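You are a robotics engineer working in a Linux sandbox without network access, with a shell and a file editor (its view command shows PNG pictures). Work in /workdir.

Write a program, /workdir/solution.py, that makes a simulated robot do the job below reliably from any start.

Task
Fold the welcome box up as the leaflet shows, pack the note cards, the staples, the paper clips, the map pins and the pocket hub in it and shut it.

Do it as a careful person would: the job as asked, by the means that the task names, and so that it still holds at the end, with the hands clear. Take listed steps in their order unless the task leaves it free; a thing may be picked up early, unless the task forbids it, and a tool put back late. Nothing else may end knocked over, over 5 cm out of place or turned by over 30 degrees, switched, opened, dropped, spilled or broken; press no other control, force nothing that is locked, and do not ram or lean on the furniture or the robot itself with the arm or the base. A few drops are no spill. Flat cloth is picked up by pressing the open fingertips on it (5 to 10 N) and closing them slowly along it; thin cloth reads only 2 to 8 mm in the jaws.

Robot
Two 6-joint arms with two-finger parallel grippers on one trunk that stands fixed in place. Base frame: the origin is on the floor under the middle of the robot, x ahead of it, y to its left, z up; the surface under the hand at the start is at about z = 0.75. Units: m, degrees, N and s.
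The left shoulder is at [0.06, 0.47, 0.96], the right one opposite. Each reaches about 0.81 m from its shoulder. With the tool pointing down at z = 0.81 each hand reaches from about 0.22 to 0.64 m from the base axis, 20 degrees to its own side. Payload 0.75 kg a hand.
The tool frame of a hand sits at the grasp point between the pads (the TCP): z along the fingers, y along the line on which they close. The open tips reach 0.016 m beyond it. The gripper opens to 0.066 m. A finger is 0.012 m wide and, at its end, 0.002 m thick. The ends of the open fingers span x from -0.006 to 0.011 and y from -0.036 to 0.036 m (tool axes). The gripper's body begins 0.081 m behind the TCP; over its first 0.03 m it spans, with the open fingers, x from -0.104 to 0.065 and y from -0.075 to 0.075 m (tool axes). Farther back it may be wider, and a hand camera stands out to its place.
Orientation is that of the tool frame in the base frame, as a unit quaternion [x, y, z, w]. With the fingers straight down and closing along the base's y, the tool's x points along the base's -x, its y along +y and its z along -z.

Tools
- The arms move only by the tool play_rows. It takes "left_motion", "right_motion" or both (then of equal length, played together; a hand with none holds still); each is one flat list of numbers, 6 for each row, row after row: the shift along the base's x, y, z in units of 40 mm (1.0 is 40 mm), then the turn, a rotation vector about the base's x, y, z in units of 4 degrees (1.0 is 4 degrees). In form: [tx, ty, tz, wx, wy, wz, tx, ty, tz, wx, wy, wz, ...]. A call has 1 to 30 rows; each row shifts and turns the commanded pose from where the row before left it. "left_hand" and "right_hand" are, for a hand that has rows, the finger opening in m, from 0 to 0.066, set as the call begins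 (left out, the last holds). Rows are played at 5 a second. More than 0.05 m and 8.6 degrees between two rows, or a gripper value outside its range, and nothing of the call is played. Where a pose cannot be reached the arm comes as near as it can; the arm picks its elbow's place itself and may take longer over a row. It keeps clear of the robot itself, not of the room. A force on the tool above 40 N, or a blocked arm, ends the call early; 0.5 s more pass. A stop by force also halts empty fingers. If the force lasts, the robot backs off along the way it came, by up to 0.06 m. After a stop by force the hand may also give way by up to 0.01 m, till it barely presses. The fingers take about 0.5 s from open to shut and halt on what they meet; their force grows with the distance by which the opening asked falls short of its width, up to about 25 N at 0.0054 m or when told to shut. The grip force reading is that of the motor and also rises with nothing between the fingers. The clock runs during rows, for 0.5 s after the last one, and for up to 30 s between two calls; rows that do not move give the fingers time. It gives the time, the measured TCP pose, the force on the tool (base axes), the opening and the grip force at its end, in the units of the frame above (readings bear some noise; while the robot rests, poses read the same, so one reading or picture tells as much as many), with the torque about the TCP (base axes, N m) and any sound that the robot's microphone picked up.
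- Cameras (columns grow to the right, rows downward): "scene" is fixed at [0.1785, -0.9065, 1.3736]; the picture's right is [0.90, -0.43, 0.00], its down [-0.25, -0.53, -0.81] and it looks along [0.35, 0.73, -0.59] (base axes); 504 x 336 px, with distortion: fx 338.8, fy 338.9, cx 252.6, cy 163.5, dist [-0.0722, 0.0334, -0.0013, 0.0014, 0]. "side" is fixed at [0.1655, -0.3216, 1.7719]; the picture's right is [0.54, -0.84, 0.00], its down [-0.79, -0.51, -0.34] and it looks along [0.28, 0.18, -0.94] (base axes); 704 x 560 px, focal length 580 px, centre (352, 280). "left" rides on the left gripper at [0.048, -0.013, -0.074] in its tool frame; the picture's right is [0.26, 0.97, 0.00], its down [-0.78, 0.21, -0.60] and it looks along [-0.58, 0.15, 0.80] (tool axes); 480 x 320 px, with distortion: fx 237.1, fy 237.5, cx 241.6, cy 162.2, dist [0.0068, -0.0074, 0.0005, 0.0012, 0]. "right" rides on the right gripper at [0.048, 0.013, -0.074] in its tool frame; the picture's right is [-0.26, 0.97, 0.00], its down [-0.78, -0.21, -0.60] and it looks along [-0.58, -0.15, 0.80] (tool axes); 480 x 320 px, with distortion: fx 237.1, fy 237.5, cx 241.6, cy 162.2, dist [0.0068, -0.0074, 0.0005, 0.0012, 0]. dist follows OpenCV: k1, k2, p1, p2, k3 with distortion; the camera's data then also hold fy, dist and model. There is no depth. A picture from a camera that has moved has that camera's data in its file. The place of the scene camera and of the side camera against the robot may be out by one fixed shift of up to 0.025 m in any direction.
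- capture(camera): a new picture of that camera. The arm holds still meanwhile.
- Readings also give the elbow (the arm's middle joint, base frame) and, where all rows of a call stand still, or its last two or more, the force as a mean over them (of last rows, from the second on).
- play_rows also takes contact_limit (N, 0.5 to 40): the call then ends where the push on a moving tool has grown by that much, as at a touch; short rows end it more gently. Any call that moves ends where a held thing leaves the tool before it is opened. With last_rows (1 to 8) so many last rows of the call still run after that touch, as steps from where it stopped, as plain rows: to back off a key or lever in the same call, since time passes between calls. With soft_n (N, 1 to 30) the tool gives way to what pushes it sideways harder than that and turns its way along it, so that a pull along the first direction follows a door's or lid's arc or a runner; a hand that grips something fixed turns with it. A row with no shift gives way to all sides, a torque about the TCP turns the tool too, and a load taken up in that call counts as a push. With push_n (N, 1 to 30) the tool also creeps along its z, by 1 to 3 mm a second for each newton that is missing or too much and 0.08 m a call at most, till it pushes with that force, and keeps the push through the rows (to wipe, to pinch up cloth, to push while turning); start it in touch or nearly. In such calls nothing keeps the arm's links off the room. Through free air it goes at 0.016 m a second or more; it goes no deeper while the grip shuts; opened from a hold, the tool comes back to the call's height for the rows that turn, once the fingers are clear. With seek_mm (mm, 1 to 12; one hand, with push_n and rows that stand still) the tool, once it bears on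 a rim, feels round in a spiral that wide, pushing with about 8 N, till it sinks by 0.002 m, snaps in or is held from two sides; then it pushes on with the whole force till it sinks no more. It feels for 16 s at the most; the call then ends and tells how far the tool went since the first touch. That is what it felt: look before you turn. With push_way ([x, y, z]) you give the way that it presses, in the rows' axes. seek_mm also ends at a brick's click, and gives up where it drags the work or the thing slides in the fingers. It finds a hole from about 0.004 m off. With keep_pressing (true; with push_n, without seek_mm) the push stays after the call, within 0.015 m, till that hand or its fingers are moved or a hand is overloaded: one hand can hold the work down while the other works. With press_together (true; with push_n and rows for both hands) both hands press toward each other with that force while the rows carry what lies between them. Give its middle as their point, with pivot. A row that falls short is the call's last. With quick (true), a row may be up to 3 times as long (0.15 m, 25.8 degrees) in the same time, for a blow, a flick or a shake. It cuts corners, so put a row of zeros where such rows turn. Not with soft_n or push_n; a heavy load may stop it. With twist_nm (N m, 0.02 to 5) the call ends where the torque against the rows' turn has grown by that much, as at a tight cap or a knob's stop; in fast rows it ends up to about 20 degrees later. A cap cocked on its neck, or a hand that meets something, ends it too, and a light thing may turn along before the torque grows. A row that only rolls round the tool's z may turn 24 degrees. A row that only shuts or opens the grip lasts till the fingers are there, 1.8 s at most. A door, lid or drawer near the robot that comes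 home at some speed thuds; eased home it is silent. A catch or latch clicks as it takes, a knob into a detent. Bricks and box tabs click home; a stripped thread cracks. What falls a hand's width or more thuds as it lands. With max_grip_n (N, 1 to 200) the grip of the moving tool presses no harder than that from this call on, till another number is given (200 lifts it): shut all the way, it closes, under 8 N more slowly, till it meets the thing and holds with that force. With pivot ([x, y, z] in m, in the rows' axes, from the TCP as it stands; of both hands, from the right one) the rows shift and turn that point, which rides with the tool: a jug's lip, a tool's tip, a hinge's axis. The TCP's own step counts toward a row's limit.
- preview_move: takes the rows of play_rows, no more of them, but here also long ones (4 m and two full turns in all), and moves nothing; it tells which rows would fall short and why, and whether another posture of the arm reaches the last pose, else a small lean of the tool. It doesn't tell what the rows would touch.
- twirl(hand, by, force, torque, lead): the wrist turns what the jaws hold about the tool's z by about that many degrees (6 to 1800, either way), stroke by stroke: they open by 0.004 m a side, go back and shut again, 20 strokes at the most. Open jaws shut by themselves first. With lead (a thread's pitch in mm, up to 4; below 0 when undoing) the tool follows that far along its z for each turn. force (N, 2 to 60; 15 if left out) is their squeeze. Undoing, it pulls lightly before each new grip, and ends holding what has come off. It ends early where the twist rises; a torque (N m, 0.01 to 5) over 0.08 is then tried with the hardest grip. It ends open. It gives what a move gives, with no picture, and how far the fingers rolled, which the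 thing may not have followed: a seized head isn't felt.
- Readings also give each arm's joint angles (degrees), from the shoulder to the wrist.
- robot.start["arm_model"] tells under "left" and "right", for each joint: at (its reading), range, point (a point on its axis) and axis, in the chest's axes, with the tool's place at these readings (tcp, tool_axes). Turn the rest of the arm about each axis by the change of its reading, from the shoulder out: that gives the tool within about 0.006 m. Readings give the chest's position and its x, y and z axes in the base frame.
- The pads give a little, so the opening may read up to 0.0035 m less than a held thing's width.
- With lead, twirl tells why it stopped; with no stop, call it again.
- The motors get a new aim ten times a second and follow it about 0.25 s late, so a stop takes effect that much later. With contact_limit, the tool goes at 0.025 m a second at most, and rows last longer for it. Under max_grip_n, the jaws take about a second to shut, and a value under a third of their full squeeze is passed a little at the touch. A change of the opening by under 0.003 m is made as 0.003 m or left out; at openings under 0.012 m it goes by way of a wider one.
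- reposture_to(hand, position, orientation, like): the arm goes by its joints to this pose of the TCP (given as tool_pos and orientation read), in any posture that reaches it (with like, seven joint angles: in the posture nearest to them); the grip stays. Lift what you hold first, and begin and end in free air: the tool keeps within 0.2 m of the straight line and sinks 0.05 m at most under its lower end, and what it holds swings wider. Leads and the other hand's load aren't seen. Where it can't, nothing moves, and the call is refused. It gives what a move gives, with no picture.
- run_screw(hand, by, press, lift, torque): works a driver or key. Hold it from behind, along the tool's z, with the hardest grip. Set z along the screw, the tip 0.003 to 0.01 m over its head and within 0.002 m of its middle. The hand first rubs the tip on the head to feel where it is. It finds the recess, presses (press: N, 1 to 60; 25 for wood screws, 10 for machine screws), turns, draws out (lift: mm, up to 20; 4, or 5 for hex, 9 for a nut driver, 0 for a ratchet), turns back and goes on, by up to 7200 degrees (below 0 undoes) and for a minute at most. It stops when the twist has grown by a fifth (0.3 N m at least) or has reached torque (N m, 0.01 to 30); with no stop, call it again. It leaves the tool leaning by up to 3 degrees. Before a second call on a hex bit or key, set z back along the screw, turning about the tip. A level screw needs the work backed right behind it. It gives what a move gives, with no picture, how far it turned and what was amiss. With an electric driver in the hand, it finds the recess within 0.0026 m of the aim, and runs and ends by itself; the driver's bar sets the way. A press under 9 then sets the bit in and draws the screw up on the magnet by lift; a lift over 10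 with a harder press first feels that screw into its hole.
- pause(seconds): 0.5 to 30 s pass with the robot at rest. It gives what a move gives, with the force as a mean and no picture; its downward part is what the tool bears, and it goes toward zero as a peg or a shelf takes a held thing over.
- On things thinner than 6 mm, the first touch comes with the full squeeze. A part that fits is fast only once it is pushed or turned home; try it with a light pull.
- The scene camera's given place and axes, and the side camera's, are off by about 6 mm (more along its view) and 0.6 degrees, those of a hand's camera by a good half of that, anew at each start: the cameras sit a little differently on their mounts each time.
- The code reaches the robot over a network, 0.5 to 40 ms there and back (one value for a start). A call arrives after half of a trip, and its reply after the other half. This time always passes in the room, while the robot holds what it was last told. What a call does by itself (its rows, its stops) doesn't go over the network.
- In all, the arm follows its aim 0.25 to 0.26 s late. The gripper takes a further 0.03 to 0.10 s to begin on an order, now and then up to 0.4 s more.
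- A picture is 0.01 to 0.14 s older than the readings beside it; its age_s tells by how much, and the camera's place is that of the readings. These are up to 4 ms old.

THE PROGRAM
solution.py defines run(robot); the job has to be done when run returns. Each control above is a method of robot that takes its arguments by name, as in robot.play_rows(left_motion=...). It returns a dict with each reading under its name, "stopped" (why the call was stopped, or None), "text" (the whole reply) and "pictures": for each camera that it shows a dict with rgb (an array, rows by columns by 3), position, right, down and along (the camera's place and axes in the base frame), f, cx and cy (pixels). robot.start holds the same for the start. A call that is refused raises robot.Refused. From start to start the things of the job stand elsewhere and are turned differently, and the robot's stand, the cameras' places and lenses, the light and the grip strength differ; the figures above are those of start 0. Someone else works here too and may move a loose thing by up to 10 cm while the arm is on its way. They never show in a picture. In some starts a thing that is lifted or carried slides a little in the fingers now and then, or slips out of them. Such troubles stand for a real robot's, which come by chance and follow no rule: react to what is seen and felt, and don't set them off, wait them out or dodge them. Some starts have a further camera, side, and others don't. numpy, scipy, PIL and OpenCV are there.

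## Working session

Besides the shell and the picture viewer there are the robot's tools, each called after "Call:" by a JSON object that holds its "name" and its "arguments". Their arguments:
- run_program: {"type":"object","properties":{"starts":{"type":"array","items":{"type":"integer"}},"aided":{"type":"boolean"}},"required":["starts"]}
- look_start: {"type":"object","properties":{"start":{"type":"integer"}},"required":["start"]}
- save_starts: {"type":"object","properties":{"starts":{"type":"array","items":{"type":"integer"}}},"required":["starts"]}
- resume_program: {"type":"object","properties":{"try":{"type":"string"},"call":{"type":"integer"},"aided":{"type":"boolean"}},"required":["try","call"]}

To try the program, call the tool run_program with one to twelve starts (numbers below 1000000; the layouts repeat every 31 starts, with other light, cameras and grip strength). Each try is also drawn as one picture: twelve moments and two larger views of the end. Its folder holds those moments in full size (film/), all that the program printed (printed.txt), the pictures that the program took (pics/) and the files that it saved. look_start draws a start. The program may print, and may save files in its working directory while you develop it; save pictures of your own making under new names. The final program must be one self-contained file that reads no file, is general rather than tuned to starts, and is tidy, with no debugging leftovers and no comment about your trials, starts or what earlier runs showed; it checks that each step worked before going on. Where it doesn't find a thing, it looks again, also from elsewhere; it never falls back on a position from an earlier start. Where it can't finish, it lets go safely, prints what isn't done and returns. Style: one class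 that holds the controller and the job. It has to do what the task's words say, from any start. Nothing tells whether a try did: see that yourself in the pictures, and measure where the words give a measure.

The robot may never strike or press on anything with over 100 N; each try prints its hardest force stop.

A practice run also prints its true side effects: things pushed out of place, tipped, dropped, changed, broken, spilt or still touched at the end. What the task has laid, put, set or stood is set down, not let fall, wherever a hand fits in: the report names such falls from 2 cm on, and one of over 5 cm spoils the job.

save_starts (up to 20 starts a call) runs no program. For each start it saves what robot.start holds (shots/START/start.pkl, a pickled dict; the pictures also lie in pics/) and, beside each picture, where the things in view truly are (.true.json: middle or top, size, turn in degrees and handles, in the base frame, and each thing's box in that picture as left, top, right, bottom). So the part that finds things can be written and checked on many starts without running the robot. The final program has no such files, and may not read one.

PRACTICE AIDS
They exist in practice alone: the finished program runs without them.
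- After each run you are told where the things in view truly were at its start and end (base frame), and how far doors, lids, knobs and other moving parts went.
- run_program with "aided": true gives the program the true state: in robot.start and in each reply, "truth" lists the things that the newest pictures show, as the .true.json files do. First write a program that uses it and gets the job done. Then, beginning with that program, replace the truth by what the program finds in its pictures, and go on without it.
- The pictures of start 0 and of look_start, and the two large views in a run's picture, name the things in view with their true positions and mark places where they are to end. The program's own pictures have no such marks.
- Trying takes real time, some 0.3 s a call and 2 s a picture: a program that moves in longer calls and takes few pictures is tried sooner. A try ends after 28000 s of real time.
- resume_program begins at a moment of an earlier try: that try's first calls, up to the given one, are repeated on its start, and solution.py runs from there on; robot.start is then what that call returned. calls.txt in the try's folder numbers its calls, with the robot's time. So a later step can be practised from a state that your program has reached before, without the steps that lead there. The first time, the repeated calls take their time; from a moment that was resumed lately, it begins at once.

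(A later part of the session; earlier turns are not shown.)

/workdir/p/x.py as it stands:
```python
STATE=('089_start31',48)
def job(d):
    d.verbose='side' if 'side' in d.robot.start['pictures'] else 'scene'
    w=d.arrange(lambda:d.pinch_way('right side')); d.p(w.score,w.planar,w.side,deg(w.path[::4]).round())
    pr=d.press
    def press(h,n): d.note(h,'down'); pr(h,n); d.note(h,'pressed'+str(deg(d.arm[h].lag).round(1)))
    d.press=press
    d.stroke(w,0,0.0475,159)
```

```bash
cd /workdir && cat p/1see.py p/3see.py
```

```text
def blank_edges():
    """Short pieces of the blank's outline, creases and slots; fold names the panel that a crease turns."""
    pieces, names = [], list(PANELS)
    lines = [("floor", (x, -0.0765), (x + 0.034, -0.0765), True) for x in (-0.073, 0.039)]
    lines += [(name, a, b, False) for name, panel in PANELS.items() for a, b in zip(panel.outline, np.roll(panel.outline, -1, 0))]
    for name, a, b, slot in lines:
        run = np.subtract(b, a)
        n, out = round(norm(run) / 0.014), unit((run[1], -run[0]))
        for middle in (a + run * (i + 0.5) / n for i in range(n)):
            beside = [other for other, panel in PANELS.items() if name in (panel.parent, other) or other == PANELS[name].parent
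                      if cv2.pointPolygonTest(np.float32(panel.outline), tuple(middle + 0.001 * out), False) > 0]
            fold = -1 if slot or not beside else max(names.index(name), names.index(beside[0]))
            pieces.append((names.index(name), fold, slot, (*middle, BOARD / 2), (*run / n, 0), (*out, 0)))
    return Rec(**{key: np.array(column) for key, column in zip(("panel", "fold", "slot", "middle", "run", "out"), zip(*pieces))})


def view_of(picture):
    """A picture without distortion, with its camera and the logarithm of its brightness where that isn't black."""
    K = np.array([[picture["f"], 0, picture["cx"]], [0, picture.get("fy", picture["f"]), picture["cy"]], [0, 0, 1]])
    rgb = cv2.undistort(picture["rgb"], K, np.array(picture.get("dist", np.zeros(5)), float)).astype(np.float32)
    grey = rgb @ np.float32([0.2, 0.35, 0.45])
    black = cv2.morphologyEx(np.uint8(cv2.blur(grey, (3, 3)) < 0.27 * np.percentile(grey, 85)), cv2.MORPH_OPEN, np.ones((7, 7)))
    shade = np.where(cv2.dilate(black, np.ones((5, 5))), np.nan, np.log(grey + 8))
    R = Rotation.from_matrix(np.c_[picture["right"], picture["down"], picture["along"]]).as_matrix()
    return Rec(rgb=rgb, shade=shade, hidden=np.zeros_like(grey), K=K, pose=pose(picture["position"], R))


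def project(view, points, camera=None):
    rays = apply(inverse(view.pose if camera is None else camera), points) @ view.K.T
    return rays[..., :2] / np.maximum(rays[..., 2:], 1e-3)


def sample(image, pixels):
    values = cv2.remap(image, np.float32(pixels).reshape(len(pixels), -1, 2), None, cv2.INTER_LINEAR, borderValue=[np.nan] * 3)
    return values.reshape(pixels.shape[:-1] + image.shape[2:])


def grid(low, high, cell, z=TABLE):
    """Points of a level plane, with x by rows and y by columns."""
    return np.stack(np.meshgrid(*(np.arange(a, b, cell) for a, b in zip(low, high)), [z], indexing="ij"), -1)[:, :, 0]


def on_panels(place, angles, panels, points):
    frames = np.array(list(panel_frames(place, angles).values()))[panels]
    return np.einsum("nij,nj->ni", frames[:, :3, :3], points) + frames[:, :3, 3]


def edges_in_sight(eye, place, angles):
    """The pieces of edge that show from a point: as a dark line, as the end of the white, or as a change of shade."""
    frames = panel_frames(place, angles)
    eyes = np.array([apply(inverse(frame), eye) for frame in frames.values()])
    ray = eyes[EDGES.panel] - EDGES.middle
    outward, folds = (ray * EDGES.out).sum(1), np.array([*angles.values(), 90])[EDGES.fold]
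    cut = (EDGES.fold < 0) & ~EDGES.slot & (outward > 0.35 * abs(ray[:, 2]))
    point = EDGES.middle + np.outer(~cut * np.sign(ray[:, 2]), (0, 0, BOARD / 2))
    room = on_panels(place, angles, EDGES.panel, point)
    groove = (abs(folds) <= 35) & (EDGES.fold == EDGES.panel) & (ray[:, 2] > 0) & (point[:, 1] > -0.08)
    shows = (groove | (abs(folds) > 35)) & np.isfinite(room[:, 0])
    for panel, frame, there in zip(PANELS.values(), frames.values(), eyes):
        local = apply(inverse(frame), room)
        share = (BOARD / 2 - local[:, 2]) / (there[2] - local[:, 2] + 1e-9)
        through = local + share[:, None] * (there - local)
        shows &= ~((abs(share - 0.5) < 0.5) & (outside(through, *panel.extent) < 0) & (abs(local[:, 2] - BOARD / 2) > 1e-5))
    kind = np.select((cut | EDGES.slot, groove, (EDGES.fold < 0) & (apply(inverse(place), room)[:, 2] < 0.008)), (LINE, GROOVE, RIM), STEP)
    return Rec(panel=EDGES.panel[shows], point=point[shows], run=EDGES.run[shows], out=EDGES.out[shows], kind=kind[shows],
               free=EDGES.fold[shows] < 0)


def edge_maps(shade):
    """How strongly each kind of edge shows in a picture, for sixteen directions across it."""
    known = np.float32(np.isfinite(shade))
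    smooth = cv2.GaussianBlur(np.nan_to_num(shade), (0, 0), 1.1) / (cv2.GaussianBlur(known, (0, 0), 1.1) + 1e-6)
    known, maps = cv2.erode(known, np.ones((3, 3))), []
    for a in np.arange(16) * np.pi / 8:
        def across(image):
            return np.tensordot(np.float32([np.cos(a), np.sin(a)]), np.gradient(image), 1)

        u, v = np.tensordot(rot_z(-a)[:2, :2], np.mgrid[-4:5, -4:5], 1)
        kernel = np.exp(-2 * u ** 2) * (abs(v) < 4.1)
        slope = cv2.filter2D(across(smooth), -1, kernel / kernel.sum())
        maps.append([cv2.dilate(np.clip(strength * known, 0, 1), np.ones((2, 2))) for strength in (30 * across(slope), -35 * slope, 20 * abs(slope))])
    maps = np.float32(maps)
    return np.float32([[m - cv2.blur(m, (21, 21)) * known for m in kinds] for kinds in maps])


def search_box(view, places, angles, reach, cell):
    """Tries places of the box with all level shifts within reach; gives the best one and its score."""
    eye, low = view.pose[:3, 3], places[0][:2, 3] - reach - 0.37
    maps = edge_maps(sample(view.shade, project(view, grid(low, places[0][:2, 3] + reach + 0.37, cell))))
    shifts, best = [np.arange(-r, r, cell) for r in np.broadcast_to(reach, 2)], (-1, None)
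    for place in places:
        seen = edges_in_sight(eye, place, angles)
        middle, end, out = (on_panels(place, angles, seen.panel, seen.point + d) for d in (0, seen.run, 0.001 * seen.out))
        scale = (eye[2] - TABLE) / np.maximum(eye[2] - middle[:, 2], 0.02)
        middle, end, out = (eye[:2] + (p - eye)[:, :2] * (eye[2] - TABLE) / np.maximum(eye[2] - p[:, 2:], 0.02) for p in (middle, end, out))
        normal = (end - middle) @ [[0, 1], [-1, 0]]
        normal *= np.sign((normal * (out - middle)).sum(1))[:, None]
        way = np.round(np.arctan2(normal[:, 1], normal[:, 0]) * 8 / np.pi).astype(int) % 16
        rows, columns = (np.clip((middle[:, k, None] + np.outer(scale, shifts[k]) - low[k]) / cell + 1, 0, maps.shape[2 + k] - 1).astype(int) for k in (0, 1))
        rows = ((way * 3 + seen.kind % 3)[:, None] * maps.shape[2] + rows) * maps.shape[3]
        score = np.tensordot(np.float32(WEIGHT[seen.kind]), maps.take(rows[:, :, None] + columns[:, None]), 1)
        i, j = np.unravel_index(score.argmax(), score.shape)
        if score[i, j] > best[0]:
            best = score[i, j], pose((shifts[0][i], shifts[1][j], 0)) @ place
    return best[::-1]


def find_edges(view, camera, place, angles, reach):
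    """Looks up to reach pixels across each piece of edge; gives where it is found and how clearly."""
    seen = edges_in_sight(camera[:3, 3], place, angles)
    middle, end, out = (project(view, on_panels(place, angles, seen.panel, seen.point + d), camera) for d in (0, 0.1 * seen.run, 0.001 * seen.out))
    normal = (end - middle) @ [[0, 1], [-1, 0]]
    normal *= (np.where((normal * (out - middle)).sum(1) < 0, -1, 1) / (norm(normal, axis=1) + 1e-9))[:, None]
    steps = np.arange(-reach - 5, reach + 5.1, 0.5)
    profile = sample(view.shade, middle[:, None, None] + steps[:, None, None] * normal[:, None, None]
                     + np.linspace(-4.5, 4.5, 9)[:, None] * (end - middle)[:, None, None]).mean(2)
    slope = np.gradient(gaussian_filter1d(profile, 1.5, truncate=2.5), axis=1)
    narrow, wide = (np.gradient(gaussian_filter1d(slope, width, truncate=2), axis=1) for width in (1.5, 3.5))
    strength = np.choose(seen.kind[:, None], (110 * narrow, -70 * slope, 70 * abs(slope), 550 * wide))
    a, b, c = strength[:, 9:-11], strength[:, 10:-10], strength[:, 11:-9]
    rating = np.where((b > a) & (b >= c), np.minimum(b, 2) * np.exp(-(steps[10:-10] / reach) ** 2), 0)
    k, n = rating.argmax(1), np.arange(len(rating))
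    shift = steps[10 + k] + np.nan_to_num(0.25 * (a - c) / np.minimum(a - 2 * b + c, -1e-6))[n, k].clip(-0.5, 0.5)
    seen.normal, seen.pixel, seen.open = normal, middle + shift[:, None] * normal, np.isfinite(b[:, b.shape[1] // 2])
    apart = middle[:, None] - middle
    alone = seen.open / np.exp(-(apart ** 2).sum(2) / 30 - (apart * normal).sum(2) ** 2 / 9).sum(1)
    seen.worth = alone * WEIGHT[seen.kind]
    seen.weight = seen.worth * np.where(rating[n, k] > 0, np.clip(1.3 * b[n, k] - 0.3, 0, 1), 0)
    found = np.nan_to_num(b[n, k] * np.exp(-(shift / reach) ** 2)) * (rating[n, k] > 0)
    seen.clarity = (alone * seen.free) @ (np.minimum(found, 1) - 0.4 + (seen.kind == LINE) * np.clip(found / 2 - 1, 0, 1))
    return seen


def finger_corners(views):
    """The pixels of the open fingertips' inner corners: the fingers are what is dark in all of a hand's pictures."""
    light, view = np.max([view.rgb.mean(2) / np.percentile(view.rgb, 85) for view in views], 0), views[0]
    corners = []
    for corner in CORNERS:
        near, beyond = project(view, [corner, corner * (1.2, 0.96, 1)], view.seat)
        pixels = grid(near - 30, near + 30, 0.25)[..., :2]
        pixels = pixels[sample(light, pixels) < 0.62]
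        corners.append(pixels[np.argsort(pixels @ (beyond - near))[-12:]].mean(0) if len(pixels) else near)
    return np.array(corners)


def doubts_of(camera_shift, camera_turn, box_shift, box_turn, angles=0):
    """How far each value of a fit may be off, from metres and degrees."""
    return 1e-6 + np.r_[[camera_shift] * 3, [rad(camera_turn)] * 3, box_shift, box_shift, rad(box_turn), np.broadcast_to(angles, len(PANELS))]


def fit_box(view, place, angles, doubts):
    """Fits the camera (6 values), the box's place (3) and its angles to the edges in a picture, each within its doubt."""
    def state(x):
        x = x * doubts
        return (view.pose @ pose(x[:3], rot_matrix(x[3:6])), place @ pose((*x[6:8], 0), rot_z(x[8])),
                {name: a + d for (name, a), d in zip(angles.items(), x[9:])})

    def misses(x):
        camera, *box = state(x)
        return ((project(view, on_panels(*box, seen.panel, seen.point), camera) - seen.pixel) * seen.normal).sum(1)

    x, ones = np.zeros(len(doubts)), np.eye(len(doubts))
    for reach in (7, 5, 4, 3, 2.5, 2.5):
        seen = find_edges(view, *state(x), reach)
        miss = misses(x)
        slopes, step = np.array([(misses(x + 0.01 * d) - miss) * 100 for d in ones]).T, 0 * x
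        for width in (0.6, 0.35, 0.25, 0.25):
            weight = 2 * seen.weight ** 2 / (1 + ((miss + slopes @ step) / (width * reach)) ** 2) ** 2
            known = slopes.T * weight @ slopes
            step = -np.linalg.solve(known + ones, slopes.T @ (weight * miss) + x)
        x = x + step
    camera, place, angles = state(x)
    hits = seen.weight * (abs(miss + slopes @ step) < 1)
    return Rec(camera=camera, place=place, angles=angles, known=known / np.outer(doubts, doubts), seen=seen, miss=miss + slopes @ step,
               doubts=doubts * np.sqrt(np.diag(np.linalg.inv(known + ones))), hits=hits.sum(),
               share=hits.sum() / (seen.worth.sum() + 1e-6))


def looks_like(view, colour):
    """The logarithm of a picture's colours, and how well each pixel has this hue, or is dark and has none."""
    logs = np.log(view.rgb / np.percentile(view.rgb, 90, axis=(0, 1)) + 0.08) + view.hidden[..., None]
    hue = cv2.blur(np.nan_to_num(logs - logs.mean(2, keepdims=True)), (3, 3))
    if colour is None:
        logs[cv2.dilate(cv2.blur(norm(hue, axis=2), (3, 3)), np.ones((7, 7))) > 0.27] = np.nan
        return np.float32(logs), np.float32(logs.mean(2) < -0.35)
    return np.float32(logs), np.float32(np.clip(25 * (hue @ unit(colour) - 0.8 * norm(hue, axis=2)) - 0.6, 0, 1))


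def find_good(view, good, near, reach):
    """Looks for a block's edges and colour within reach of a pose, in its plane; gives a score up to 1 and the block's pose."""
    logs, match = looks_like(view, good.colour)

    def best_shift(frame, reach, cell):
        def flat(image, z):
            onto = view.K @ (inverse(view.pose) @ frame)[:3] @ [[0, cell, -n * cell], [cell, 0, -n * cell], [0, 0, z], [0, 0, 1]]
            return cv2.warpPerspective(image, onto, (2 * n + 1,) * 2, flags=cv2.INTER_LINEAR | cv2.WARP_INVERSE_MAP, borderValue=[np.nan] * 3)

        def edges(image, axis):
            order, piece = 1 - 2 * axis, round(0.008 / cell) * 2 + 1
            slope = norm(cv2.blur(np.nan_to_num(np.gradient(image, axis=axis)), (piece, 1)[::order]), axis=2)
            return cv2.blur(slope / (slope + 0.1), (2 * halves[1 - axis] - piece, 1)[::order])

        n, halves, score = int((reach + good.size[0] / 2) / cell), [round(size / 2 / cell) for size in good.size[:2]], 0
        top, foot, eye = flat(logs, good.size[2]), flat(logs, 0), apply(inverse(frame), view.pose[:3, 3])
        for axis, half in enumerate(halves):
            upper, lower = edges(top, axis), edges(foot, axis)
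            for side in (1, -1):
                shows = np.expand_dims(np.clip((side * (eye[axis] - np.arange(-n, n + 1) * cell) - half * cell) / 0.04, 0, 0.5), 1 - axis)
                score = score + np.roll(upper + shows * (lower - upper), -side * half, axis) / 4
        if good.colour is None:                           # it hardly shows on the tray but for a light line of print
            line = cv2.blur(np.nan_to_num(top.mean(2)), (round(0.004 / cell) + 1, round(0.006 / cell) * 2 + 1))
            line = np.maximum(0, line - np.max([np.roll(line, round(aside / cell), 1) for aside in (-0.011, -0.006, 0.006, 0.011)], 0))
            score = 0.9 * score + 0.4 * np.min([np.roll(line / (line + 0.1), round(along / cell), 0) for along in (-0.01, 0, 0.01)], 0)
        score *= np.minimum(1, 1.6 * cv2.blur(np.nan_to_num(flat(match, good.size[2])), (2 * halves[1] - 3, 2 * halves[0] - 3)))
        return Rec(score=score.max(), pose=frame @ pose((*(np.array(np.unravel_index(score.argmax(), score.shape)) - n) * cell, 0)))

    for turns, cell in ((range(-90, 90, 4), 0.002), (range(-4, 5), 0.001)):
        found = max((best_shift(near @ pose(R=rot_z(turn)), reach, cell) for turn in rad(turns)), key=lambda found: found.score)
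        near, reach = found.pose, 0.008
    return found


LINE, RIM, STEP, GROOVE = range(4)
WEIGHT = np.array([1, 1, 0.45, 0.6])
PANELS = blank_panels()
EDGES = blank_edges()
DOWN = axes((0, 0, -1), (0, 1, 0))
SIGHT = pose((0.048, 0, -0.074), rot_y(rad(-18)))         # the middle of what a hand's camera sees past the fingers
CORNERS = np.array([(0.0078, y, TIP) for y in (-0.0333, 0.0333)])

    # ------------------------------------------------------------------ seeing

    def snap(self, camera):
        """A new picture; one from a hand gets its true place, and the fingers are blanked out."""
        view = view_of(self.call("capture", camera=camera)["pictures"][camera])
        if camera in self.arm:
            view.hand, view.q, view.read = camera, self.read_joints(camera), view.pose
            view.seat = inverse(self.read_pose(camera)) @ view.read
            points = hand_points(round(self.opening(camera), 3))[0]
            for side in (1, -1):
                finger = apply(self.read_pose(camera), points[(side * points[:, 1] >= 0) & (points[:, 2] > -0.06)])
                cv2.fillConvexPoly(view.hidden, cv2.convexHull(np.int32(project(view, finger))), np.nan)
            view.shade, view.pose = view.shade + view.hidden, self.true_camera(view)
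        return view

    def true_camera(self, view):
        arm = self.arm[view.hand]
        return arm.mount @ forward(view.hand, view.q + arm.offset) @ inverse(forward(view.hand, view.q)) @ view.read @ arm.eye

    def viewpoints(self, hand, target, distances, swings=(0,)):
        """Joint angles at which the hand's camera sees a point of the room past the fingers."""
        found = []
        for distance, tilt, swing, roll in product(distances, (-15, 5, 25, 40, 52), swings, range(-150, 151, 30)):
            q = joints_for(hand, leaning(hand, target, tilt, roll, swing) @ pose((0, 0, TIP - distance)) @ inverse(SIGHT))
            easy = joint_room(q) > 15 and q[4] > rad(20) and (abs(q[:4]) < rad([75, 90, 135, 110])).all()
            if easy and self.room(hand, [q], WIDE, ()) > 0.025:
                found.append(q)
        return found

    def peer(self, hand, target, distance, above, tried=()):
        """A picture of a point from as nearly above another as the arm easily gets, in a posture unlike the tried views'."""
        options = [q for q in self.viewpoints(hand, target, (distance, distance + 0.06)) if all(norm(q - view.q) > 0.8 for view in tried)]
        if not options:
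            raise Trouble(f"the {hand} hand gets no new view")
        q = min(options, key=lambda q: norm(q - self.arm[hand].q) + 8 * norm((forward(hand, q) @ SIGHT)[:2, 3] - above[:2]))
        self.travel(hand, forward(hand, q), opening=WIDE, max_grip_n=200)
        return self.snap(hand)

    def survey(self):
        """Finds the blank, and learns from pictures of it how far the joints and the hands' cameras are off."""
        for hand in SHOULDER:
            self.sync(hand)
        for attempt in range(3):
            for hand in SHOULDER:
                self.park(hand)
            scene = self.snap("side" if attempt == 1 and "side" in self.robot.start["pictures"] else "scene")
            places = [pose((0.45, 0, TABLE), rot_z(rad(a))) for a in range(0, 360, 2)]
            self.place = search_box(scene, places, self.angle, np.array([0.2, 0.45]), 0.004)[0]
            views = [view for hand in SHOULDER for view in self.circle_blank(hand)]
            if self.calibrate(views):
                rough = search_box(scene, [self.place], self.angle, 0.06, 0.004)[0]
                scene.pose = self.place @ inverse(rough) @ scene.pose
                scene.pose = fit_box(scene, self.place, self.angle, doubts_of(0.01, 0.5, 0, 0)).camera
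                self.map_table(views + [scene])
                return self.map_table(views + [scene, self.peer(nearer_hand(self.tray), self.tray[:3, 3], 0.36, self.tray[:3, 3])])
        raise Trouble("the blank isn't to be found")

    def circle_blank(self, hand):
        """Pictures of the flat blank from postures that are far apart."""
        target = min(apply(self.place, [(0, -0.03, 0), (0, 0.06, 0)]), key=lambda point: norm(point - SHOULDER[hand]))
        options = [q for q in self.viewpoints(hand, target, (0.28, 0.38, 0.45), (-60, 0, 60)) if forward(hand, q)[2, 3] > TABLE + 0.17]
        chosen, views = options[:1], []
        while 0 < len(chosen) < 8:
            chosen.append(max(options, key=lambda q: norm((q - chosen) * (1, 1, 1, 1, 1, 0.6), axis=1).min()))
        for q in sorted(chosen, key=lambda q: q[5]):
            with suppress(Trouble):
                self.travel(hand, forward(hand, q), opening=WIDE)
                views.append(self.snap(hand))
        self.park(hand)
        return views

    def place_view(self, view):
        """Works out from where against the flat blank a picture was taken; tells whether that came out clearly."""
        view.pose = self.true_camera(view)
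        places = [self.place @ pose((0, 0, z), rot_matrix(rad(turn)))
                  for z, *turn in product((0, -0.013, 0.013), (0, -3.5, 3.5), (0, -3.5, 3.5), range(-8, 9, 2))]
        view.pose = self.place @ inverse(search_box(view, places, self.angle, 0.09, 0.003)[0]) @ view.pose
        for _ in range(2):
            fit = fit_box(view, self.place, self.angle, doubts_of(0.02, 3.5, 0, 0))
            view.pose = fit.camera
        spread = np.linalg.inv(fit.known[:6, :6] + np.eye(6)) + np.diag(doubts_of(0.0007, 0.13, 0, 0)[:6] ** 2)
        view.from_blank, view.trust = inverse(self.place) @ fit.camera, np.linalg.cholesky(np.linalg.inv(spread))
        return fit.hits > 35 and fit.share > 0.58

    def calibrate(self, views):
        """Fits the arms' mounts and zero errors, the cameras' seats and the blank's place; tells whether the pictures agree."""
        def misses(x):
            self.place = rough @ pose((*0.03 * x[:2], 0), rot_z(0.03 * x[2]))
            for (hand, arm), own in zip(self.arm.items(), x[3:].reshape(2, 6, 3)):
                arm.offset = np.r_[0.012 * own[0], 0.04 * own[1]]
                arm.eye = pose((0.004, 0.004, 0.006) * own[2], rot_matrix(0.006 * own[3]))
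                arm.mount = pose(SHOULDER[hand] + (0.007, 0.007, 0.003) * own[4], rot_matrix(0.006 * own[5])) @ pose(-SHOULDER[hand])
            errors = [inverse(self.place @ view.from_blank) @ self.true_camera(view) for view in placed]
            return np.reshape([np.r_[E[:3, 3], rot_vector(E[:3, :3])] @ view.trust for E, view in zip(errors, placed)], (-1, 6))

        def all_misses(x):
            return np.r_[x, misses(x).ravel(), np.ravel([project(own[0], CORNERS, own[0].seat @ self.arm[own[0].hand].eye) - pixels
                                                         for own, pixels in zip(by_hand, corners)])]

        rough, placed = self.place, []
        by_hand = [own for own in ([view for view in views if view.hand == hand] for hand in SHOULDER) if len(own) > 3]
        corners = [finger_corners(own) for own in by_hand]
        for _ in range(2):
            placed += [view for view in views if not any(view is other for other in placed) and self.place_view(view)]
            while placed:
                off = norm(misses(least_squares(all_misses, np.zeros(39), method="lm").x), axis=1)
                if off.max() < 7:
                    break
                del placed[off.argmax()]
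        self.p("cal", *off.round().astype(int))
        for view in views:
            view.pose = self.true_camera(view)
        return all(sum(view.hand == hand for view in placed) >= 5 for hand in SHOULDER)

    def map_table(self, views):
        """Finds the table's near edge and the tray: what is dark from everywhere isn't the table's top."""
        cell, low = 0.004, np.array([0.1, -0.7])
        points = grid(low, (0.85, 0.7), cell)
        around = apply(self.place, grid((-0.13, -0.16), (0.13, 0.3), 0.01, 0))
        light = np.fmax.reduce([sample(view.rgb.min(2), project(view, points))
                                / np.nanpercentile(sample(view.rgb.min(2), project(view, around)), 85) for view in views])
        top, ys = np.clip(light, 0.55, 0.8), np.linspace(-0.5, 0.3, 80)

        def rise(line):
            rows, columns = (np.polyval(line, ys) - low[0]) / cell, (ys - low[1]) / cell
            return np.nansum(sample(top, np.dstack([columns, rows + 2])) - sample(top, np.dstack([columns, rows - 2])))

        self.near_limit = ys, np.polyval(max(product(np.arange(-0.3, 0.3, 0.01), np.arange(0.12, 0.42, cell)), key=rise), ys)
        dark = np.float32(light < 0.65) * (points[..., 0] > np.interp(points[..., 1], *self.near_limit))
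        spots, window = [], grid((-0.2, -0.2), (0.201, 0.201), cell, 0)
        for turn in rad(range(0, 180, 2)):
            gap = outside(window @ rot_z(turn), -TRAY, TRAY)
            match = cv2.filter2D(dark, -1, np.float32(np.clip(-gap / 0.006, -1, 1) * (gap < 0.02)))
            match = cv2.blur(match, (5, 5)) * (norm(points - self.place[:3, 3], axis=2) < 0.5) * (points[..., 0] < 0.62)
            spots.append((match.max(), pose(points.reshape(-1, 3)[match.argmax()], rot_z(turn))))
        self.tray = max(spots, key=lambda spot: spot[0])[1]
        self.light = light

        # The table is known to be free as far back as the blank and the tray lie.
        blank = apply(self.place, grid((-0.149, -0.16), (0.15, 0.3), 0.0149, 0)).reshape(-1, 3)
        taken = np.vstack([blank, apply(self.tray, grid(-TRAY[:2] - 0.03, TRAY[:2] + 0.03, 0.01, 0)).reshape(-1, 3)])
        self.far_limit = ys, [np.max(taken[:, 0] + 0.03 - 0.6 * abs(taken[:, 1] - y), initial=max(0.555, x + 0.33)) for y, x in zip(*self.near_limit)]

    def track(self, view, names, reach):
        """Fits the box to a picture, starting with and without the named panels, which may stand otherwise than expected."""
        places = [self.place @ pose(R=rot_z(a)) for a in np.arange(-6 * reach, 6.01 * reach, 0.025)]
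        fits = []
        for angles in (self.angle, {**self.angle, **dict.fromkeys(names, np.nan)})[:1 + bool(names)]:
            loose = {name: 0.2 if angle == 0 else 2 for name, angle in angles.items()}
            place = search_box(view, places, angles, reach, 0.002)[0]
            place, angles = fit_box(view, place, angles, doubts_of(0.0006, 0.1, 0.005, 2, [*loose.values()])).place, dict(self.angle)
            for name in names:
                def clarity(angle):
                    return find_edges(view, view.pose, place, {**angles, name: angle}, 2.5).clarity - 0.02 * abs(angle - self.angle[name])

                least = max(-50 if "ear" in name else -3, angles[name] - 80)
                angles[name], loose[name] = max(np.arange(least, min(125, angles[name] + 35), 2.0), key=clarity), 8
            fits.append(fit_box(view, place, angles, doubts_of(0.0006, 0.1, 0.005, 2, [*loose.values()])))
        fit = max(fits, key=lambda fit: fit.hits * fit.share)
        fit.sure = (fit.share > 0.6 and fit.hits > 20 and fit.doubts[6:8].max() < 0.0015
                    and all(doubt < (3.5 if angle > 55 else 7) for doubt, angle in zip(fit.doubts[9:], fit.angles.values())))
        return fit

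    def look(self, hand, *names):
        """Finds the box again, and how the named panels stand; where a picture leaves doubt, from elsewhere too."""
        frames = panel_frames(self.place, self.angle)
        target = np.mean([apply(frames[name], np.mean(PANELS[name].extent, 0)) for name in ("floor", *names[:1])], 0)
        above = apply(self.crease(names[0], 0, True), (0.04 if "ear" in names[0] else 0.17, 0, 0)) if names else target
        views = []
        for distance, reach in ((0.3, 0.035), (0.3, 0.06), (0.38, 0.13), (0.33, 0.13), (0.27, 0.13)):
            views.append(self.peer(hand, target, distance, above, views))
            fit = self.track(views[-1], names, reach)
            if fit.sure:
                self.place = fit.place
                self.angle = {name: angle if self.angle[name] or name in names else 0.0 for name, angle in fit.angles.items()}
                return views[-1]
        raise Trouble("the box can't be made out")
```

```bash
cd /workdir && cat p/6lid.py p/7pack.py; sed -i "s/'right side'/'left side'/" p/x.py; ./mk; head -30 runs/089_start31/out.txt
```

```text
    # ------------------------------------------------------------------ the lid

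    def lid_point(self, wall, lid, along, off=0.0):
        """A point off the outside of the lid, against the back wall's crease."""
        return rot_y(-rad(wall)) @ ((0.0475, 0, 0) + rot_y(-rad(lid)) @ (along, 0, -BOARD / 2 - off))

    def lift_way(self):
        hinge, ways = self.crease("back wall"), []
        for wing in ("left lid wing", "right lid wing"):
            frame = pose((0.015, 0, 0)) @ inverse(hinge) @ self.crease(wing, 0, True)
            ways += [Rec(hand=hand, cost=0, grip=frame @ pose((0.022, 0, 0), axes((-1, 0, 0), (0, 0, side)))) for hand, side in product(SHOULDER, (1, -1))]
        return self.best(ways, lambda way, a: tip_at(hinge, rot_y(-a) @ way.grip[:3, 3], rot_y(-a / 2) @ way.grip[:3, :3]),
                         np.linspace([0], rad(42), 8), 0.02, self.holds_at(FLOOR_HOLDS))

    def lift_lid(self):
        """Lifts the lid by a wing, so that it stays clear of the table."""
        way = self.arrange(self.lift_way)
        hand = way.hand
        self.hold_down(way.hold, 16)
        self.travel(hand, way.poses[0] @ pose((0, 0, -0.035)), opening=0.026, max_grip_n=200)
        self.move(hand, way.poses[0], speed=0.06)
        self.stay(hand, opening=0)
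        self.move(hand, *way.poses[1:], speed=0.07)
        self.wait(5)
        self.move(hand, *way.poses[:3:-1])
        self.stay(hand, opening=0.025)
        self.move(hand, way.poses[4] @ pose((0, 0, -0.05)))
        self.let_go(way.hold.hand)
        self.angle["back wall"] = 13.0
        self.look(hand, "back wall", "lid")
        if self.angle["back wall"] + self.angle["lid"] < 6:
            raise Trouble("the lid sank back onto the table")

    def raise_back(self):
        """One finger goes under the lid and raises it, with the back wall, till that stands against the ears."""
        def step(wall, lid, along=0.133, off=0.0):
            x, _, z = self.lid_point(wall, lid, along, off)
            return x, z, 52, WIDE

        wall, lid = self.angle["back wall"], self.angle["lid"]
        steps = [step(wall, lid, 0.2, 0.005), step(wall, lid, 0.17, 0.015), step(wall, lid, off=0.015)]
        steps += [step(a, lid + b) for a, b in zip(np.linspace(wall, 82, 7), np.linspace(6, 14, 7))]
        way = self.arrange(lambda: self.straddle_way("back wall", steps, (0, 35, -35), {"back wall": 87, "lid": lid + 16}))
        self.hold_down(way.hold, 16)
        self.travel(way.hand, self.straddle(way, *steps[0]), 0.9, opening=WIDE, max_grip_n=200)
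        self.move(way.hand, *[self.straddle(way, *s) for s in steps[1:]], speed=0.06)
        self.wait(6)
        self.note(way.hand, "raised")
        back = [step(a, lid + 4, off=0.005) for a in (80, 68, 55)] + [step(50, lid, 0.2, 0.03)]
        self.move(way.hand, *[self.straddle(way, *s) for s in back])
        self.angle["back wall"] = 42.0
        self.let_go(way.hold.hand)
        self.look(way.hand, "back wall", "lid")
        if self.angle["back wall"] < 25:
            raise Trouble("the back wall didn't stay up")

    def on_lid(self, way, wall, lid, along, tilt, off=0.0):
        """The fingertips on the outside of the lid, this far from its crease."""
        point = self.lid_point(wall, lid, along, off + 0.0055 * abs(np.sin(rad(wall + lid + tilt))))
        return tip_at(way.frame, point, rot_y(rad(tilt)) @ rot_x(rad(way.lean)) @ axes((0, 0, -1), (0, way.side, 0)), (0.0025, 0, TIP))

    def sweep_steps(self):
        wall, lid = self.angle["back wall"], self.angle["lid"]
        tilt = np.interp(wall + lid, (60, 150), (70, 33))
        return ([(wall, lid, 0.185 if wall < 55 else 0.13, tilt, 0.03), (wall, lid, 0.13, tilt, 0.012)]
                + [step for step in SWEEP if step[0] + step[1] > wall + lid + 5])

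    def backstops(self, name):
        """The ways in which a hand could set its fingertips against the outside of a wall."""
        return [Rec(hand=hand, cost=0.1 * abs(lean), push=-self.crease(name)[:3, 0],
                    down=tip_at(self.crease(name), (0.0053, 0, 0.035), rot_y(rad(45)) @ rot_x(rad(lean)) @ axes((0, 0, -1), (0, side, 0)), (0.0025, 0, TIP)))
                for hand, lean, side in product(SHOULDER, (0, 15, -15, 28, -28), (1, -1))]

    def on_flap(self, way, lid, flap, tilt, off=0.0):
        """The outer fingertip on the outside of the flap, the other one over the lid."""
        x, _, z = self.lid_point(90, lid, 0.1532, -BOARD / 2) + rot_y(-rad(90 + lid + flap)) @ (0.024, 0, -BOARD / 2 - off)
        return self.straddle(way, -0.1632 - x, z, tilt, 0.04)

    def tuck_steps(self):
        flap = self.angle["lid flap"]
        return ([(46, flap, 14, 0.004), (56, flap, 12, 0.001)] + [(68, a, 9 + 0.07 * (a - 60)) for a in np.linspace(flap, 108, 4)]
                + [(69, 108, 13), (70, 108, 14), (74, 108, 17), (79, 106, 22)])

    def shut_way(self):
        sweeps = [Rec(hand=hand, side=side, lean=lean, frame=self.crease("back wall"), cost=0.1 * abs(lean))
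                  for hand, side, lean in product(SHOULDER, (1, -1), (0, 15, -15))]
        way = self.best(sweeps, self.on_lid, self.sweep_steps(), 0.02, self.backstops("front wall"), {"back wall": 90, "lid": 55})
        if way:
            tucks = [Rec(hand=way.hold.hand, side=side, lean=lean, stays=1, frame=self.crease("front wall"), cost=0.2 * abs(lean))
                     for side, lean in product((1, -1), (0, 15, -15))]
            way.tuck = self.best(tucks, self.on_flap, self.tuck_steps(), 0.04, self.backstops("back wall"), {"back wall": np.nan})
            if way.tuck:
                way.score = min(way.score, way.tuck.score)
                return way

    def sweep_lid(self, way):
        """One hand pushes the lid over while the other keeps the box from sliding away."""
        stop, steps = way.hold, self.sweep_steps()
        self.travel(stop.hand, pose(-0.02 * stop.push) @ stop.down, opening=0.02, max_grip_n=200)
        self.move(stop.hand, stop.down, speed=0.03, force=0.5 * stop.push)
        self.travel(way.hand, way.poses[0], 0.95, opening=0.02, max_grip_n=200)
        for T, (wall, lid, along, *_) in zip(way.poses[1:], steps[1:]):
            self.move(way.hand, T, speed=0.05, force=way.frame[:3, :3] @ rot_y(-rad(wall + lid)) @ (0, 0, min(0.25, 0.02 * (lid - steps[0][1])) / along))
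        self.stay(way.hand, 2, force=(0, 0, -4.1))
        self.note(way.hand, "swept")

    def tuck_flap(self, way):
        """One hand takes the lid over, bends its flap in against the other hand behind the box, and lowers it."""
        hand, stop = way.hand, way.hold
        self.move(hand, pose(0.07 * stop.push + (0, 0, 0.02)) @ self.aim(hand), pose(0.11 * stop.push) @ way.poses[0], way.poses[0],
                  opening=0.04, force=(0, 0, 0))
        self.true_up(hand)
        self.move(hand, *way.poses[1:3], speed=0.04)
        self.move(stop.hand, *[pose((0, 0, z) - 0.012 * stop.push) @ stop.down for z in (0.045, 0)], speed=0.06, force=(0, 0, 0))
        self.true_up(stop.hand)
        self.move(stop.hand, stop.down, speed=0.03)
        squeeze = 0
        for T, bend in zip(way.poses[3:], np.diff([step[1] for step in self.tuck_steps()[2:]])):
            short = (self.tool(hand) - self.aim(hand) - self.tool(stop.hand) + self.aim(stop.hand))[:3, 3] @ stop.push
            squeeze = np.clip(squeeze + 0.07 * bend + 120 * short, 0.1, 10)
            self.stay(stop.hand, 2, force=squeeze * stop.push)
            self.move(hand, T, speed=0.02, force=(0, 0, -1) - squeeze * stop.push)
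            self.note(stop.hand, f"short {short * 1000:.1f} f {squeeze:.1f}")
        self.stay(stop.hand, force=(0, 0, 0))
        self.move(hand, self.on_flap(way, 79, 92, 18, 0.002), self.on_flap(way, 82, 90, 10, 0.004), speed=0.02, force=(0, 0, -2))
        self.note(stop.hand, "in")
        self.move(hand, self.straddle(way, -0.003, 0.05, 1, 0.04), speed=0.02, spin=10, force=(0, 0, -7))
        self.wait(6)
        self.note(stop.hand, "down")
        self.let_go(hand)
        self.move(stop.hand, pose((0, 0, 0.01) - 0.03 * stop.push) @ stop.down)
        self.note(stop.hand, "off")

    def measure_lid(self):
        """The angle of the lid at which its print, seen by both hands, lies in one place."""
        def likeness(angle):
            points = apply(panel_frames(self.place, self.angle | {"lid": angle})["lid"], grid((-0.085, 0.145), (0.085, 0.27), 0.002, 0))
            prints = np.array([sample(cv2.blur(view.rgb[..., 0], (5, 5)) + view.hidden, project(view, points)).ravel() for view in views])
            both = np.isfinite(prints).all(0)
            return np.corrcoef(prints[:, both])[0, 1] if both.mean() > 0.25 else 0

        views = [self.peer(hand, apply(self.place, (0, 0, 0.05)), 0.3, SHOULDER[hand]) for hand in SHOULDER]
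        angle = max(range(40, 104), key=likeness)
        self.p("lid", angle, round(likeness(angle), 2), norm(views[0].pose[:3, 3] - views[1].pose[:3, 3]).round(2))
        return angle if likeness(angle) > 0.6 else 40

    def shut(self):
        way = self.arrange(self.shut_way)
        self.p("shut", way.hand, round(way.score))
        self.sweep_lid(way)
        self.angle.update({"back wall": 50.0, "lid": 40.0})
        self.tuck_flap(way.tuck)
        self.angle.update({"back wall": 88.0, "lid": 91.0})
        if self.measure_lid() < 84:
            self.angle.update({"back wall": 55.0, "lid": 50.0})
            raise Trouble("the lid sprang open again")

    # ------------------------------------------------------------------ the goods

    def in_box(self, T):
        return outside(apply(inverse(self.place), T[:3, 3]), (-0.1, -0.075, -1), (0.1, 0.08, 1)) < 0

    def resting(self, T):
        """The level pose under this one, on the box's floor, the tray or the table."""
        on_tray = outside(apply(inverse(self.tray), T[:3, 3])[:2], -TRAY[:2], TRAY[:2]) < 0
        return pose((*T[:2, 3], TABLE + (BOARD if self.in_box(T) else 0.004 * on_tray)), rot_z(heading(T)))

    def spot(self, view, name, near, reach):
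        """Where one of the goods shows in a picture, or None."""
        found = find_good(view, GOODS[name], self.resting(near), reach)
        self.score = found.score
        if found.score > (0.42 if self.in_box(found.pose) else 0.55 if GOODS[name].colour else 0.61):
            self.goods[name] = self.resting(found.pose)
            return self.goods[name]

    def seek(self, name):
        """Looks for one of the goods where it was, on the tray, in the box and between them."""
        ends = [self.tray @ pose((0, y, 0)) for y in (0.08, -0.08)]
        for distance, reach in ((0.28, 0.13), (0.38, 0.22)):
            for near in (self.goods.get(name, self.tray), *ends, self.place, blend(self.tray, self.place, 0.5)):
                with suppress(Trouble):
                    view = self.peer(nearer_hand(self.tray), near[:3, 3], distance, near[:3, 3])
                    if [self.spot(view, other, near, reach) for other in (name, *GOODS.keys() - self.goods.keys() - {name})][0] is not None:
                        return
        raise Trouble(f"the {name} can't be found")

    def grips(self, name, turns, most):
        """The grips on one of the goods, in its own frame, that a hand reaches with ease."""
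        grips = []
        for hand, turn, tilt, lean in product(SHOULDER, turns, (0, 10, -10, 18, -18, 30, -30, 42, -42), (0, 10, -10)):
            grip = tip_at(pose(R=rot_z(rad(turn))), (-0.00022 * tilt, 0, 0.004 + 0.00008 * abs(tilt) + 0.0002 * abs(lean)),
                          rot_x(rad(lean)) @ rot_y(rad(tilt)) @ DOWN, (0.0025, 0, TIP))
            strain = -ease(joints_for(hand, self.goods[name] @ grip))
            if abs(tilt) <= most and strain < 15:
                grips.append(Rec(hand=hand, grip=grip, cost=0.6 * strain + 0.03 * abs(tilt) + 0.4 * abs(lean)))
        return grips

    def carry_way(self, name, grips, goals):
        """To take one of the goods by one of these grips to one of these goals, given with their costs."""
        least = min((grip.cost for grip in grips), default=0)
        ways = [Rec(hand=grip.hand, grip=grip.grip, goal=goal, cost=grip.cost - least + cost) for grip, (cost, goal) in product(grips, goals)]
        return self.best(ways, lambda way, s, z: pose((0, 0, z)) @ blend(self.goods[name], way.goal, s) @ way.grip,
                         [(0, 0.035), (0.25, 0.064), (0.6, 0.064), (1, 0.064), (1, 0.026), (1, 0 if self.in_box(goals[0][1]) else 0.026)], 0.022, touch=TABLE + 0.03)

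    def carry(self, name, way):
        hand, width = way.hand, np.abs(way.grip[:2, 1]) @ GOODS[name].size[:2]
        was = self.goods.pop(name)
        self.travel(hand, was @ way.grip @ pose((0, 0, -0.07)), opening=WIDE, max_grip_n=200)
        now = self.spot(self.snap(hand), name, was, 0.03)
        if now is None or norm(now[:3, 3] - was[:3, 3]) > 0.015 or norm(now - was) > 0.3:
            raise Trouble(f"the {name} moved")
        self.move(hand, pose((0, 0, 0.024)) @ now @ way.grip, opening=width + 0.018)
        self.true_up(hand)
        self.move(hand, now @ way.grip, speed=0.04)
        self.set_down.discard(name)
        self.stay(hand, 3, opening=0, max_grip_n=9)
        self.stay(hand, 2)
        self.note(hand, "gripped")
        for path in (way.poses[:1], way.poses[1:5], [pose((0, 0, -0.001)) @ way.goal @ way.grip]):
            if abs(self.opening(hand) - width) > 0.006:
                raise Trouble(f"the {name} slipped")
            self.move(hand, *path, speed=0.1 if len(path) > 1 else 0.04)
            self.note(hand, "carried")
            if len(path) > 1:
                self.true_up(hand)
        self.stay(hand, 2, opening=width + 0.005)
        self.goods[name] = way.goal
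        self.set_down.add(name)
        self.move(hand, way.poses[3], speed=0.06)

    def is_packed(self, name):
        """Tells whether one of the goods was set down in the box, clear of where the lid's wings and flap go."""
        corners = np.array(list(product((-0.5, 0.5), (-0.5, 0.5), [0]))) * GOODS[name].size
        corners = apply(inverse(self.place) @ self.goods[name], corners)
        return name in self.set_down and outside(corners, (-0.089, -0.067, -1), (0.089, 0.08, 1)).max() < 0

    def bring_nearer(self, name):
        """Sets one of the goods down on a free spot of the tray where the hands get at it better."""
        goals = []
        for x, y, turn in product((-0.035, 0.035), np.linspace(-0.1, 0.1, 7), rad(range(0, 360, 30))):
            T = self.resting(self.tray @ pose((x, y, 0), rot_z(turn)))
            if all(norm(T[:3, 3] - there[:3, 3]) > 0.065 for other, there in self.goods.items() if other != name):
                goals.append((40 * norm(T[:2, 3] - (0.3, 0)) + 12 * abs((T[:3, 3] - SHOULDER[nearer_hand(T)]) @ T[:3, 1]), T))
        way = self.carry_way(name, self.grips(name, range(0, 360, 90 if GOODS[name].size[0] < 0.06 else 180), 42), goals)
        if not way:
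            raise Trouble(f"the {name} can't be reached")
        self.carry(name, way)

    def packing_way(self, name):
        x, y = GOODS[name].berth
        grips = self.grips(name, (0, 180), 18 if y < 0 else 42)
        if not grips:
            raise Trouble(f"the {name} can't be gripped")
        return self.arrange(lambda: self.carry_way(name, grips, [(0, self.place @ pose((x, y, BOARD), rot_z(turn))) for turn in rad([90, -90])]))

    def pack(self, name):
        """Puts one of the goods in its place in the box."""
        self.seek(name)
        if self.is_packed(name):
            return
        try:
            way = self.packing_way(name)
        except Trouble:
            self.bring_nearer(name)
            way = self.packing_way(name)
        self.p("carry", way.hand, round(way.score), deg(way.grip[:2, 2]).round())
        self.carry(name, way)
        if self.spot(self.look(way.hand), name, self.place, 0.09) is None or not self.is_packed(name):
            raise Trouble(f"the {name} didn't come to lie in the box")
cal 1 1 1 1 1 2 2 2 1 1 1 1 1 1 1 1
left [-0.5 -0.1  0.   2.5  0.8  1.4] [-1.4  0.8 -7.1]
right [ 0.4 -0.5  0.5 -1.2  0.1  3.8] [-1.1 -0.  -7.6]
box err -2.5 0.2 0.2 @ 0.347 -0.19 152  tray err 0.0 -1.0 0.0 edge [0.179 0.155]
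MARK surveyed 48 t 149.0
MARK finding the blank 48 t 149.0
59 STOP in row 5 (right hand): the force on the tool passed its limit at 40
59 TROUBLE the right arm stopped: stopped in row 5 (right hand): the force on the tool passed its limit at 40 N (the readings are from after the stop); the commanded pose is now the measured one fold/stroke/move/play
64 look r  62 0.98 err -0.1 -0.3 0.2 @ 0.32 -0.176 151 
75 STOP in row 5 (right hand): the force on the tool passed its limit at 57
75 TROUBLE the right arm stopped: stopped in row 5 (right hand): the force on the tool passed its limit at 57 N (the readings are from after the stop); the commanded pose is now the measured one fold/stroke/move/play
80 look r  60 0.98 err -0.3 0.1 0.0 @ 0.291 -0.163 153 
91 STOP in row 5 (right hand): the force on the tool passed its limit at 55
91 TROUBLE the right arm stopped: stopped in row 5 (right hand): the force on the tool passed its limit at 55 N (the readings are from after the stop); the commanded pose is now the measured one fold/stroke/move/play
96 look r  55 0.95 err -0.0 -0.3 -0.0 @ 0.254 -0.149 154 
96 TROUBLE there is no place where the hands get at the box fold/arrange
96 NOT DONE there is no place where the hands get at the box fold_pair/persist/fold/arrange
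END @ 0.254 -0.149 154  clicks 0
real 237 cpu 35 sim 240.4 calls 99
```

Call:
{"name": "resume_program", "arguments": {"try": "089_start31", "call": 48, "aided": true}}

```text
start 31: the program ran to its end; ended at 165 s after 17 calls; force stops 1, the hardest at 40 N; side effects: kit box is still touched; picture: runs/091_start31/film.png
truly, at the start (base frame, m): welcome box middle [0.347, -0.19, 0.751], turned 152.0 degrees; note cards middle [0.362, 0.132, 0.763], turned 91.0 degrees; welcome box inside top [0.346, -0.191, 0.753], turned 152.0 degrees; staples middle [0.447, 0.101, 0.762], turned 176.0 degrees; paper clips middle [0.447, 0.167, 0.764], turned -179.0 degrees; map pins middle [0.544, 0.094, 0.764], turned 174.0 degrees; pocket hub middle [0.544, 0.162, 0.762], turned -180.0 degrees; welcome box front wall middle [0.396, -0.096, 0.751], turned to -0.0 degrees (shut 90.0, open 0.0); welcome box wall top middle [0.409, -0.072, 0.751], turned to -0.0 degrees (shut 90.0, open 0.0); welcome box right front ear middle [0.286, -0.036, 0.751], turned to -0.0 degrees (shut 90.0, open 0.0); welcome box right side middle [0.236, -0.131, 0.751], turned to 0.0 degrees (shut 90.0, open 0.0); welcome box inner wall middle [0.422, -0.048, 0.751], turned to -0.0 degrees (shut 90.0, open 0.0); welcome box left front ear middle [0.508, -0.154, 0.751], turned to -0.0 degrees (shut 90.0, open 0.0); welcome box back wall middle [0.297, -0.283, 0.751], turned to -0.0 degrees (shut 90.0, open 0.0); welcome box left side middle [0.458, -0.249, 0.751], turned to 0.0 degrees (shut 90.0, open 0.0); welcome box right back ear middle [0.187, -0.224, 0.751], turned to 0.0 degrees (shut 90.0, open 0.0)
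truly, at the end (base frame, m): welcome box middle [0.346, -0.19, 0.752], turned 152.0 degrees; note cards middle [0.362, 0.132, 0.763], turned 91.0 degrees; welcome box inside top [0.346, -0.191, 0.753], turned 152.0 degrees; staples middle [0.447, 0.101, 0.762], turned 176.0 degrees; paper clips middle [0.447, 0.167, 0.764], turned -179.0 degrees; map pins middle [0.544, 0.094, 0.764], turned 174.0 degrees; pocket hub middle [0.544, 0.162, 0.762], turned -180.0 degrees; welcome box left side middle [0.457, -0.248, 0.752], turned to 0.2 degrees (shut 90.0, open 0.0); welcome box left back ear middle [0.408, -0.341, 0.752], turned to 0.3 degrees (shut 90.0, open 0.0); welcome box left front ear middle [0.508, -0.154, 0.752], turned to 0.2 degrees (shut 90.0, open 0.0); welcome box back wall middle [0.297, -0.283, 0.752], turned to -0.0 degrees (shut 90.0, open 0.0); welcome box front wall middle [0.396, -0.096, 0.752], turned to 0.1 degrees (shut 90.0, open 0.0); welcome box wall top middle [0.409, -0.072, 0.752], turned to -0.0 degrees (shut 90.0, open 0.0); welcome box inner wall middle [0.421, -0.048, 0.752], turned to -0.0 degrees (shut 90.0, open 0.0); welcome box left lid wing middle [0.35, -0.429, 0.752], turned to 0.1 degrees (shut 90.0, open 0.0); welcome box right side middle [0.235, -0.131, 0.752], turned to 0.1 degrees (shut 90.0, open 0.0)
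truly, parts that move: welcome box front wall turns from 90 (shut) to 0 (open) degrees: -0 at the start, -0 to 0.1 on the way, 0.1 at the end; welcome box wall top turns from 90 (shut) to 0 (open) degrees: -0 at the start, -0 to -0 on the way, -0 at the end; welcome box right front ear turns from 90 (shut) to 0 (open) degrees: -0 at the start, -0 to -0 on the way, -0 at the end; welcome box right side turns from 90 (shut) to 0 (open) degrees: 0 at the start, 0 to 0.1 on the way, 0.1 at the end; welcome box inner wall turns from 90 (shut) to 0 (open) degrees: -0 at the start, -0 to -0 on the way, -0 at the end; welcome box left front ear turns from 90 (shut) to 0 (open) degrees: -0 at the start, -0 to 0.2 on the way, 0.2 at the end; welcome box back wall turns from 90 (shut) to 0 (open) degrees: -0 at the start, -0 to 0.1 on the way, -0 at the end; welcome box left side turns from 90 (shut) to 0 (open) degrees: 0 at the start, 0 to 0.2 on the way, 0.2 at the end
```

```bash
cd /workdir && ./o; cat show.py; cat runs/091_start31/calls.txt | cut -c1-200 | tail -20
```

```text
== 091_start31
-3.06270395501994 False -1 [[ 30. 29. 94. 0. 57. -32.]
 [ 34. 34. 100. -10. 43. -22.]
 [ 41. 31. 106. -33. 39. 4.]
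 [ 47. 32. 110. -54. 42. 28.]
 [ 58. 38. 112. -70. 54. 52.]]
 53 down e 1 0 1 F 0 3 7 op 65.9 0 @.347 -.19 152 
 56 pressed[ 0.2 -0.4 0.5 -0.3 -0.5 -0.1] e 1 0 1 F -2 -3 22 op 65.9 0 @.347 -.19 152 
 58 closed pin 0.014 e 0 0 1 F -3 -3 22 op 62.1 8 @.347 -.19 152 
 60 tilt 12 asked 0.041 e 5 1 -1 F -2 -2 20 op 51.0 0 @.347 -.19 152 
 62 tilt 25 asked 0.041 e 4 1 -1 F -2 0 21 op 41.6 0 @.347 -.19 152 
 64 tilt 37 asked 0.041 e 1 1 0 F -3 1 27 op 40.0 0 @.347 -.19 152 
65 STOP row 5 (right hand): 40 N 
EXC Trouble('the right arm stopped: stopped in row 5 (right hand): the force on the tool passed its limit at 40 N (the readings are from after the stop); the commanded pose is now the measured one') job:1738 stroke:1171 move:677 play:669
real 17 cpu 1 sim 165.1 calls 65

import sys,glob,pickle,cv2,numpy as np
runs=sorted(glob.glob('runs/*')); a=sys.argv[1:]
run=[r for r in runs if a[0] in r][-1] if a and a[0]!='-' else runs[-1]
print(run); print(open(run+'/out.txt').read())
L=pickle.load(open(run+'/log.pkl','rb'))
if len(a)>1: L=[e for e in L if e['cam'] in a[1]]
ims=[]; cv2.imwrite('v/a.png',np.zeros((8,8,3),np.uint8))
if not L: sys.exit()
for i,e in enumerate(L):
    im=e['pic']['rgb']
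    if e['cam']=='left': im=im[::-1,::-1].copy()
    im=cv2.resize(im,(480,320),interpolation=cv2.INTER_AREA); im=np.clip(im*(230/np.percentile(im,98)),0,255).astype(np.uint8)
    cv2.putText(im,f"{i} {e['cam']} {e['tag']}",(4,16),0,0.55,(255,0,0),2); ims.append(im)
n=3 if len(ims)<=9 else 4
while len(ims)%n: ims.append(ims[0]*0)
im=np.vstack([np.hstack(ims[i:i+n]) for i in range(0,len(ims),n)])
cv2.imwrite('v/a.png',cv2.resize(im,None,fx=1320/im.shape[1],fy=1320/im.shape[1],interpolation=cv2.INTER_AREA)[...,::-1])
46 122.0 s play_rows
47 149.0 s play_rows
48 149.0 s capture
49 153.0 s play_rows
50 153.9 s play_rows
51 154.7 s play_rows
52 155.4 s play_rows
53 155.4 s capture
54 156.3 s play_rows
55 157.4 s play_rows
56 157.4 s capture
57 158.3 s play_rows
58 158.4 s capture
59 160.1 s play_rows
60 160.1 s capture
61 161.7 s play_rows
62 161.7 s capture
63 163.2 s play_rows
64 163.2 s capture
65 165.1 s play_rows
```

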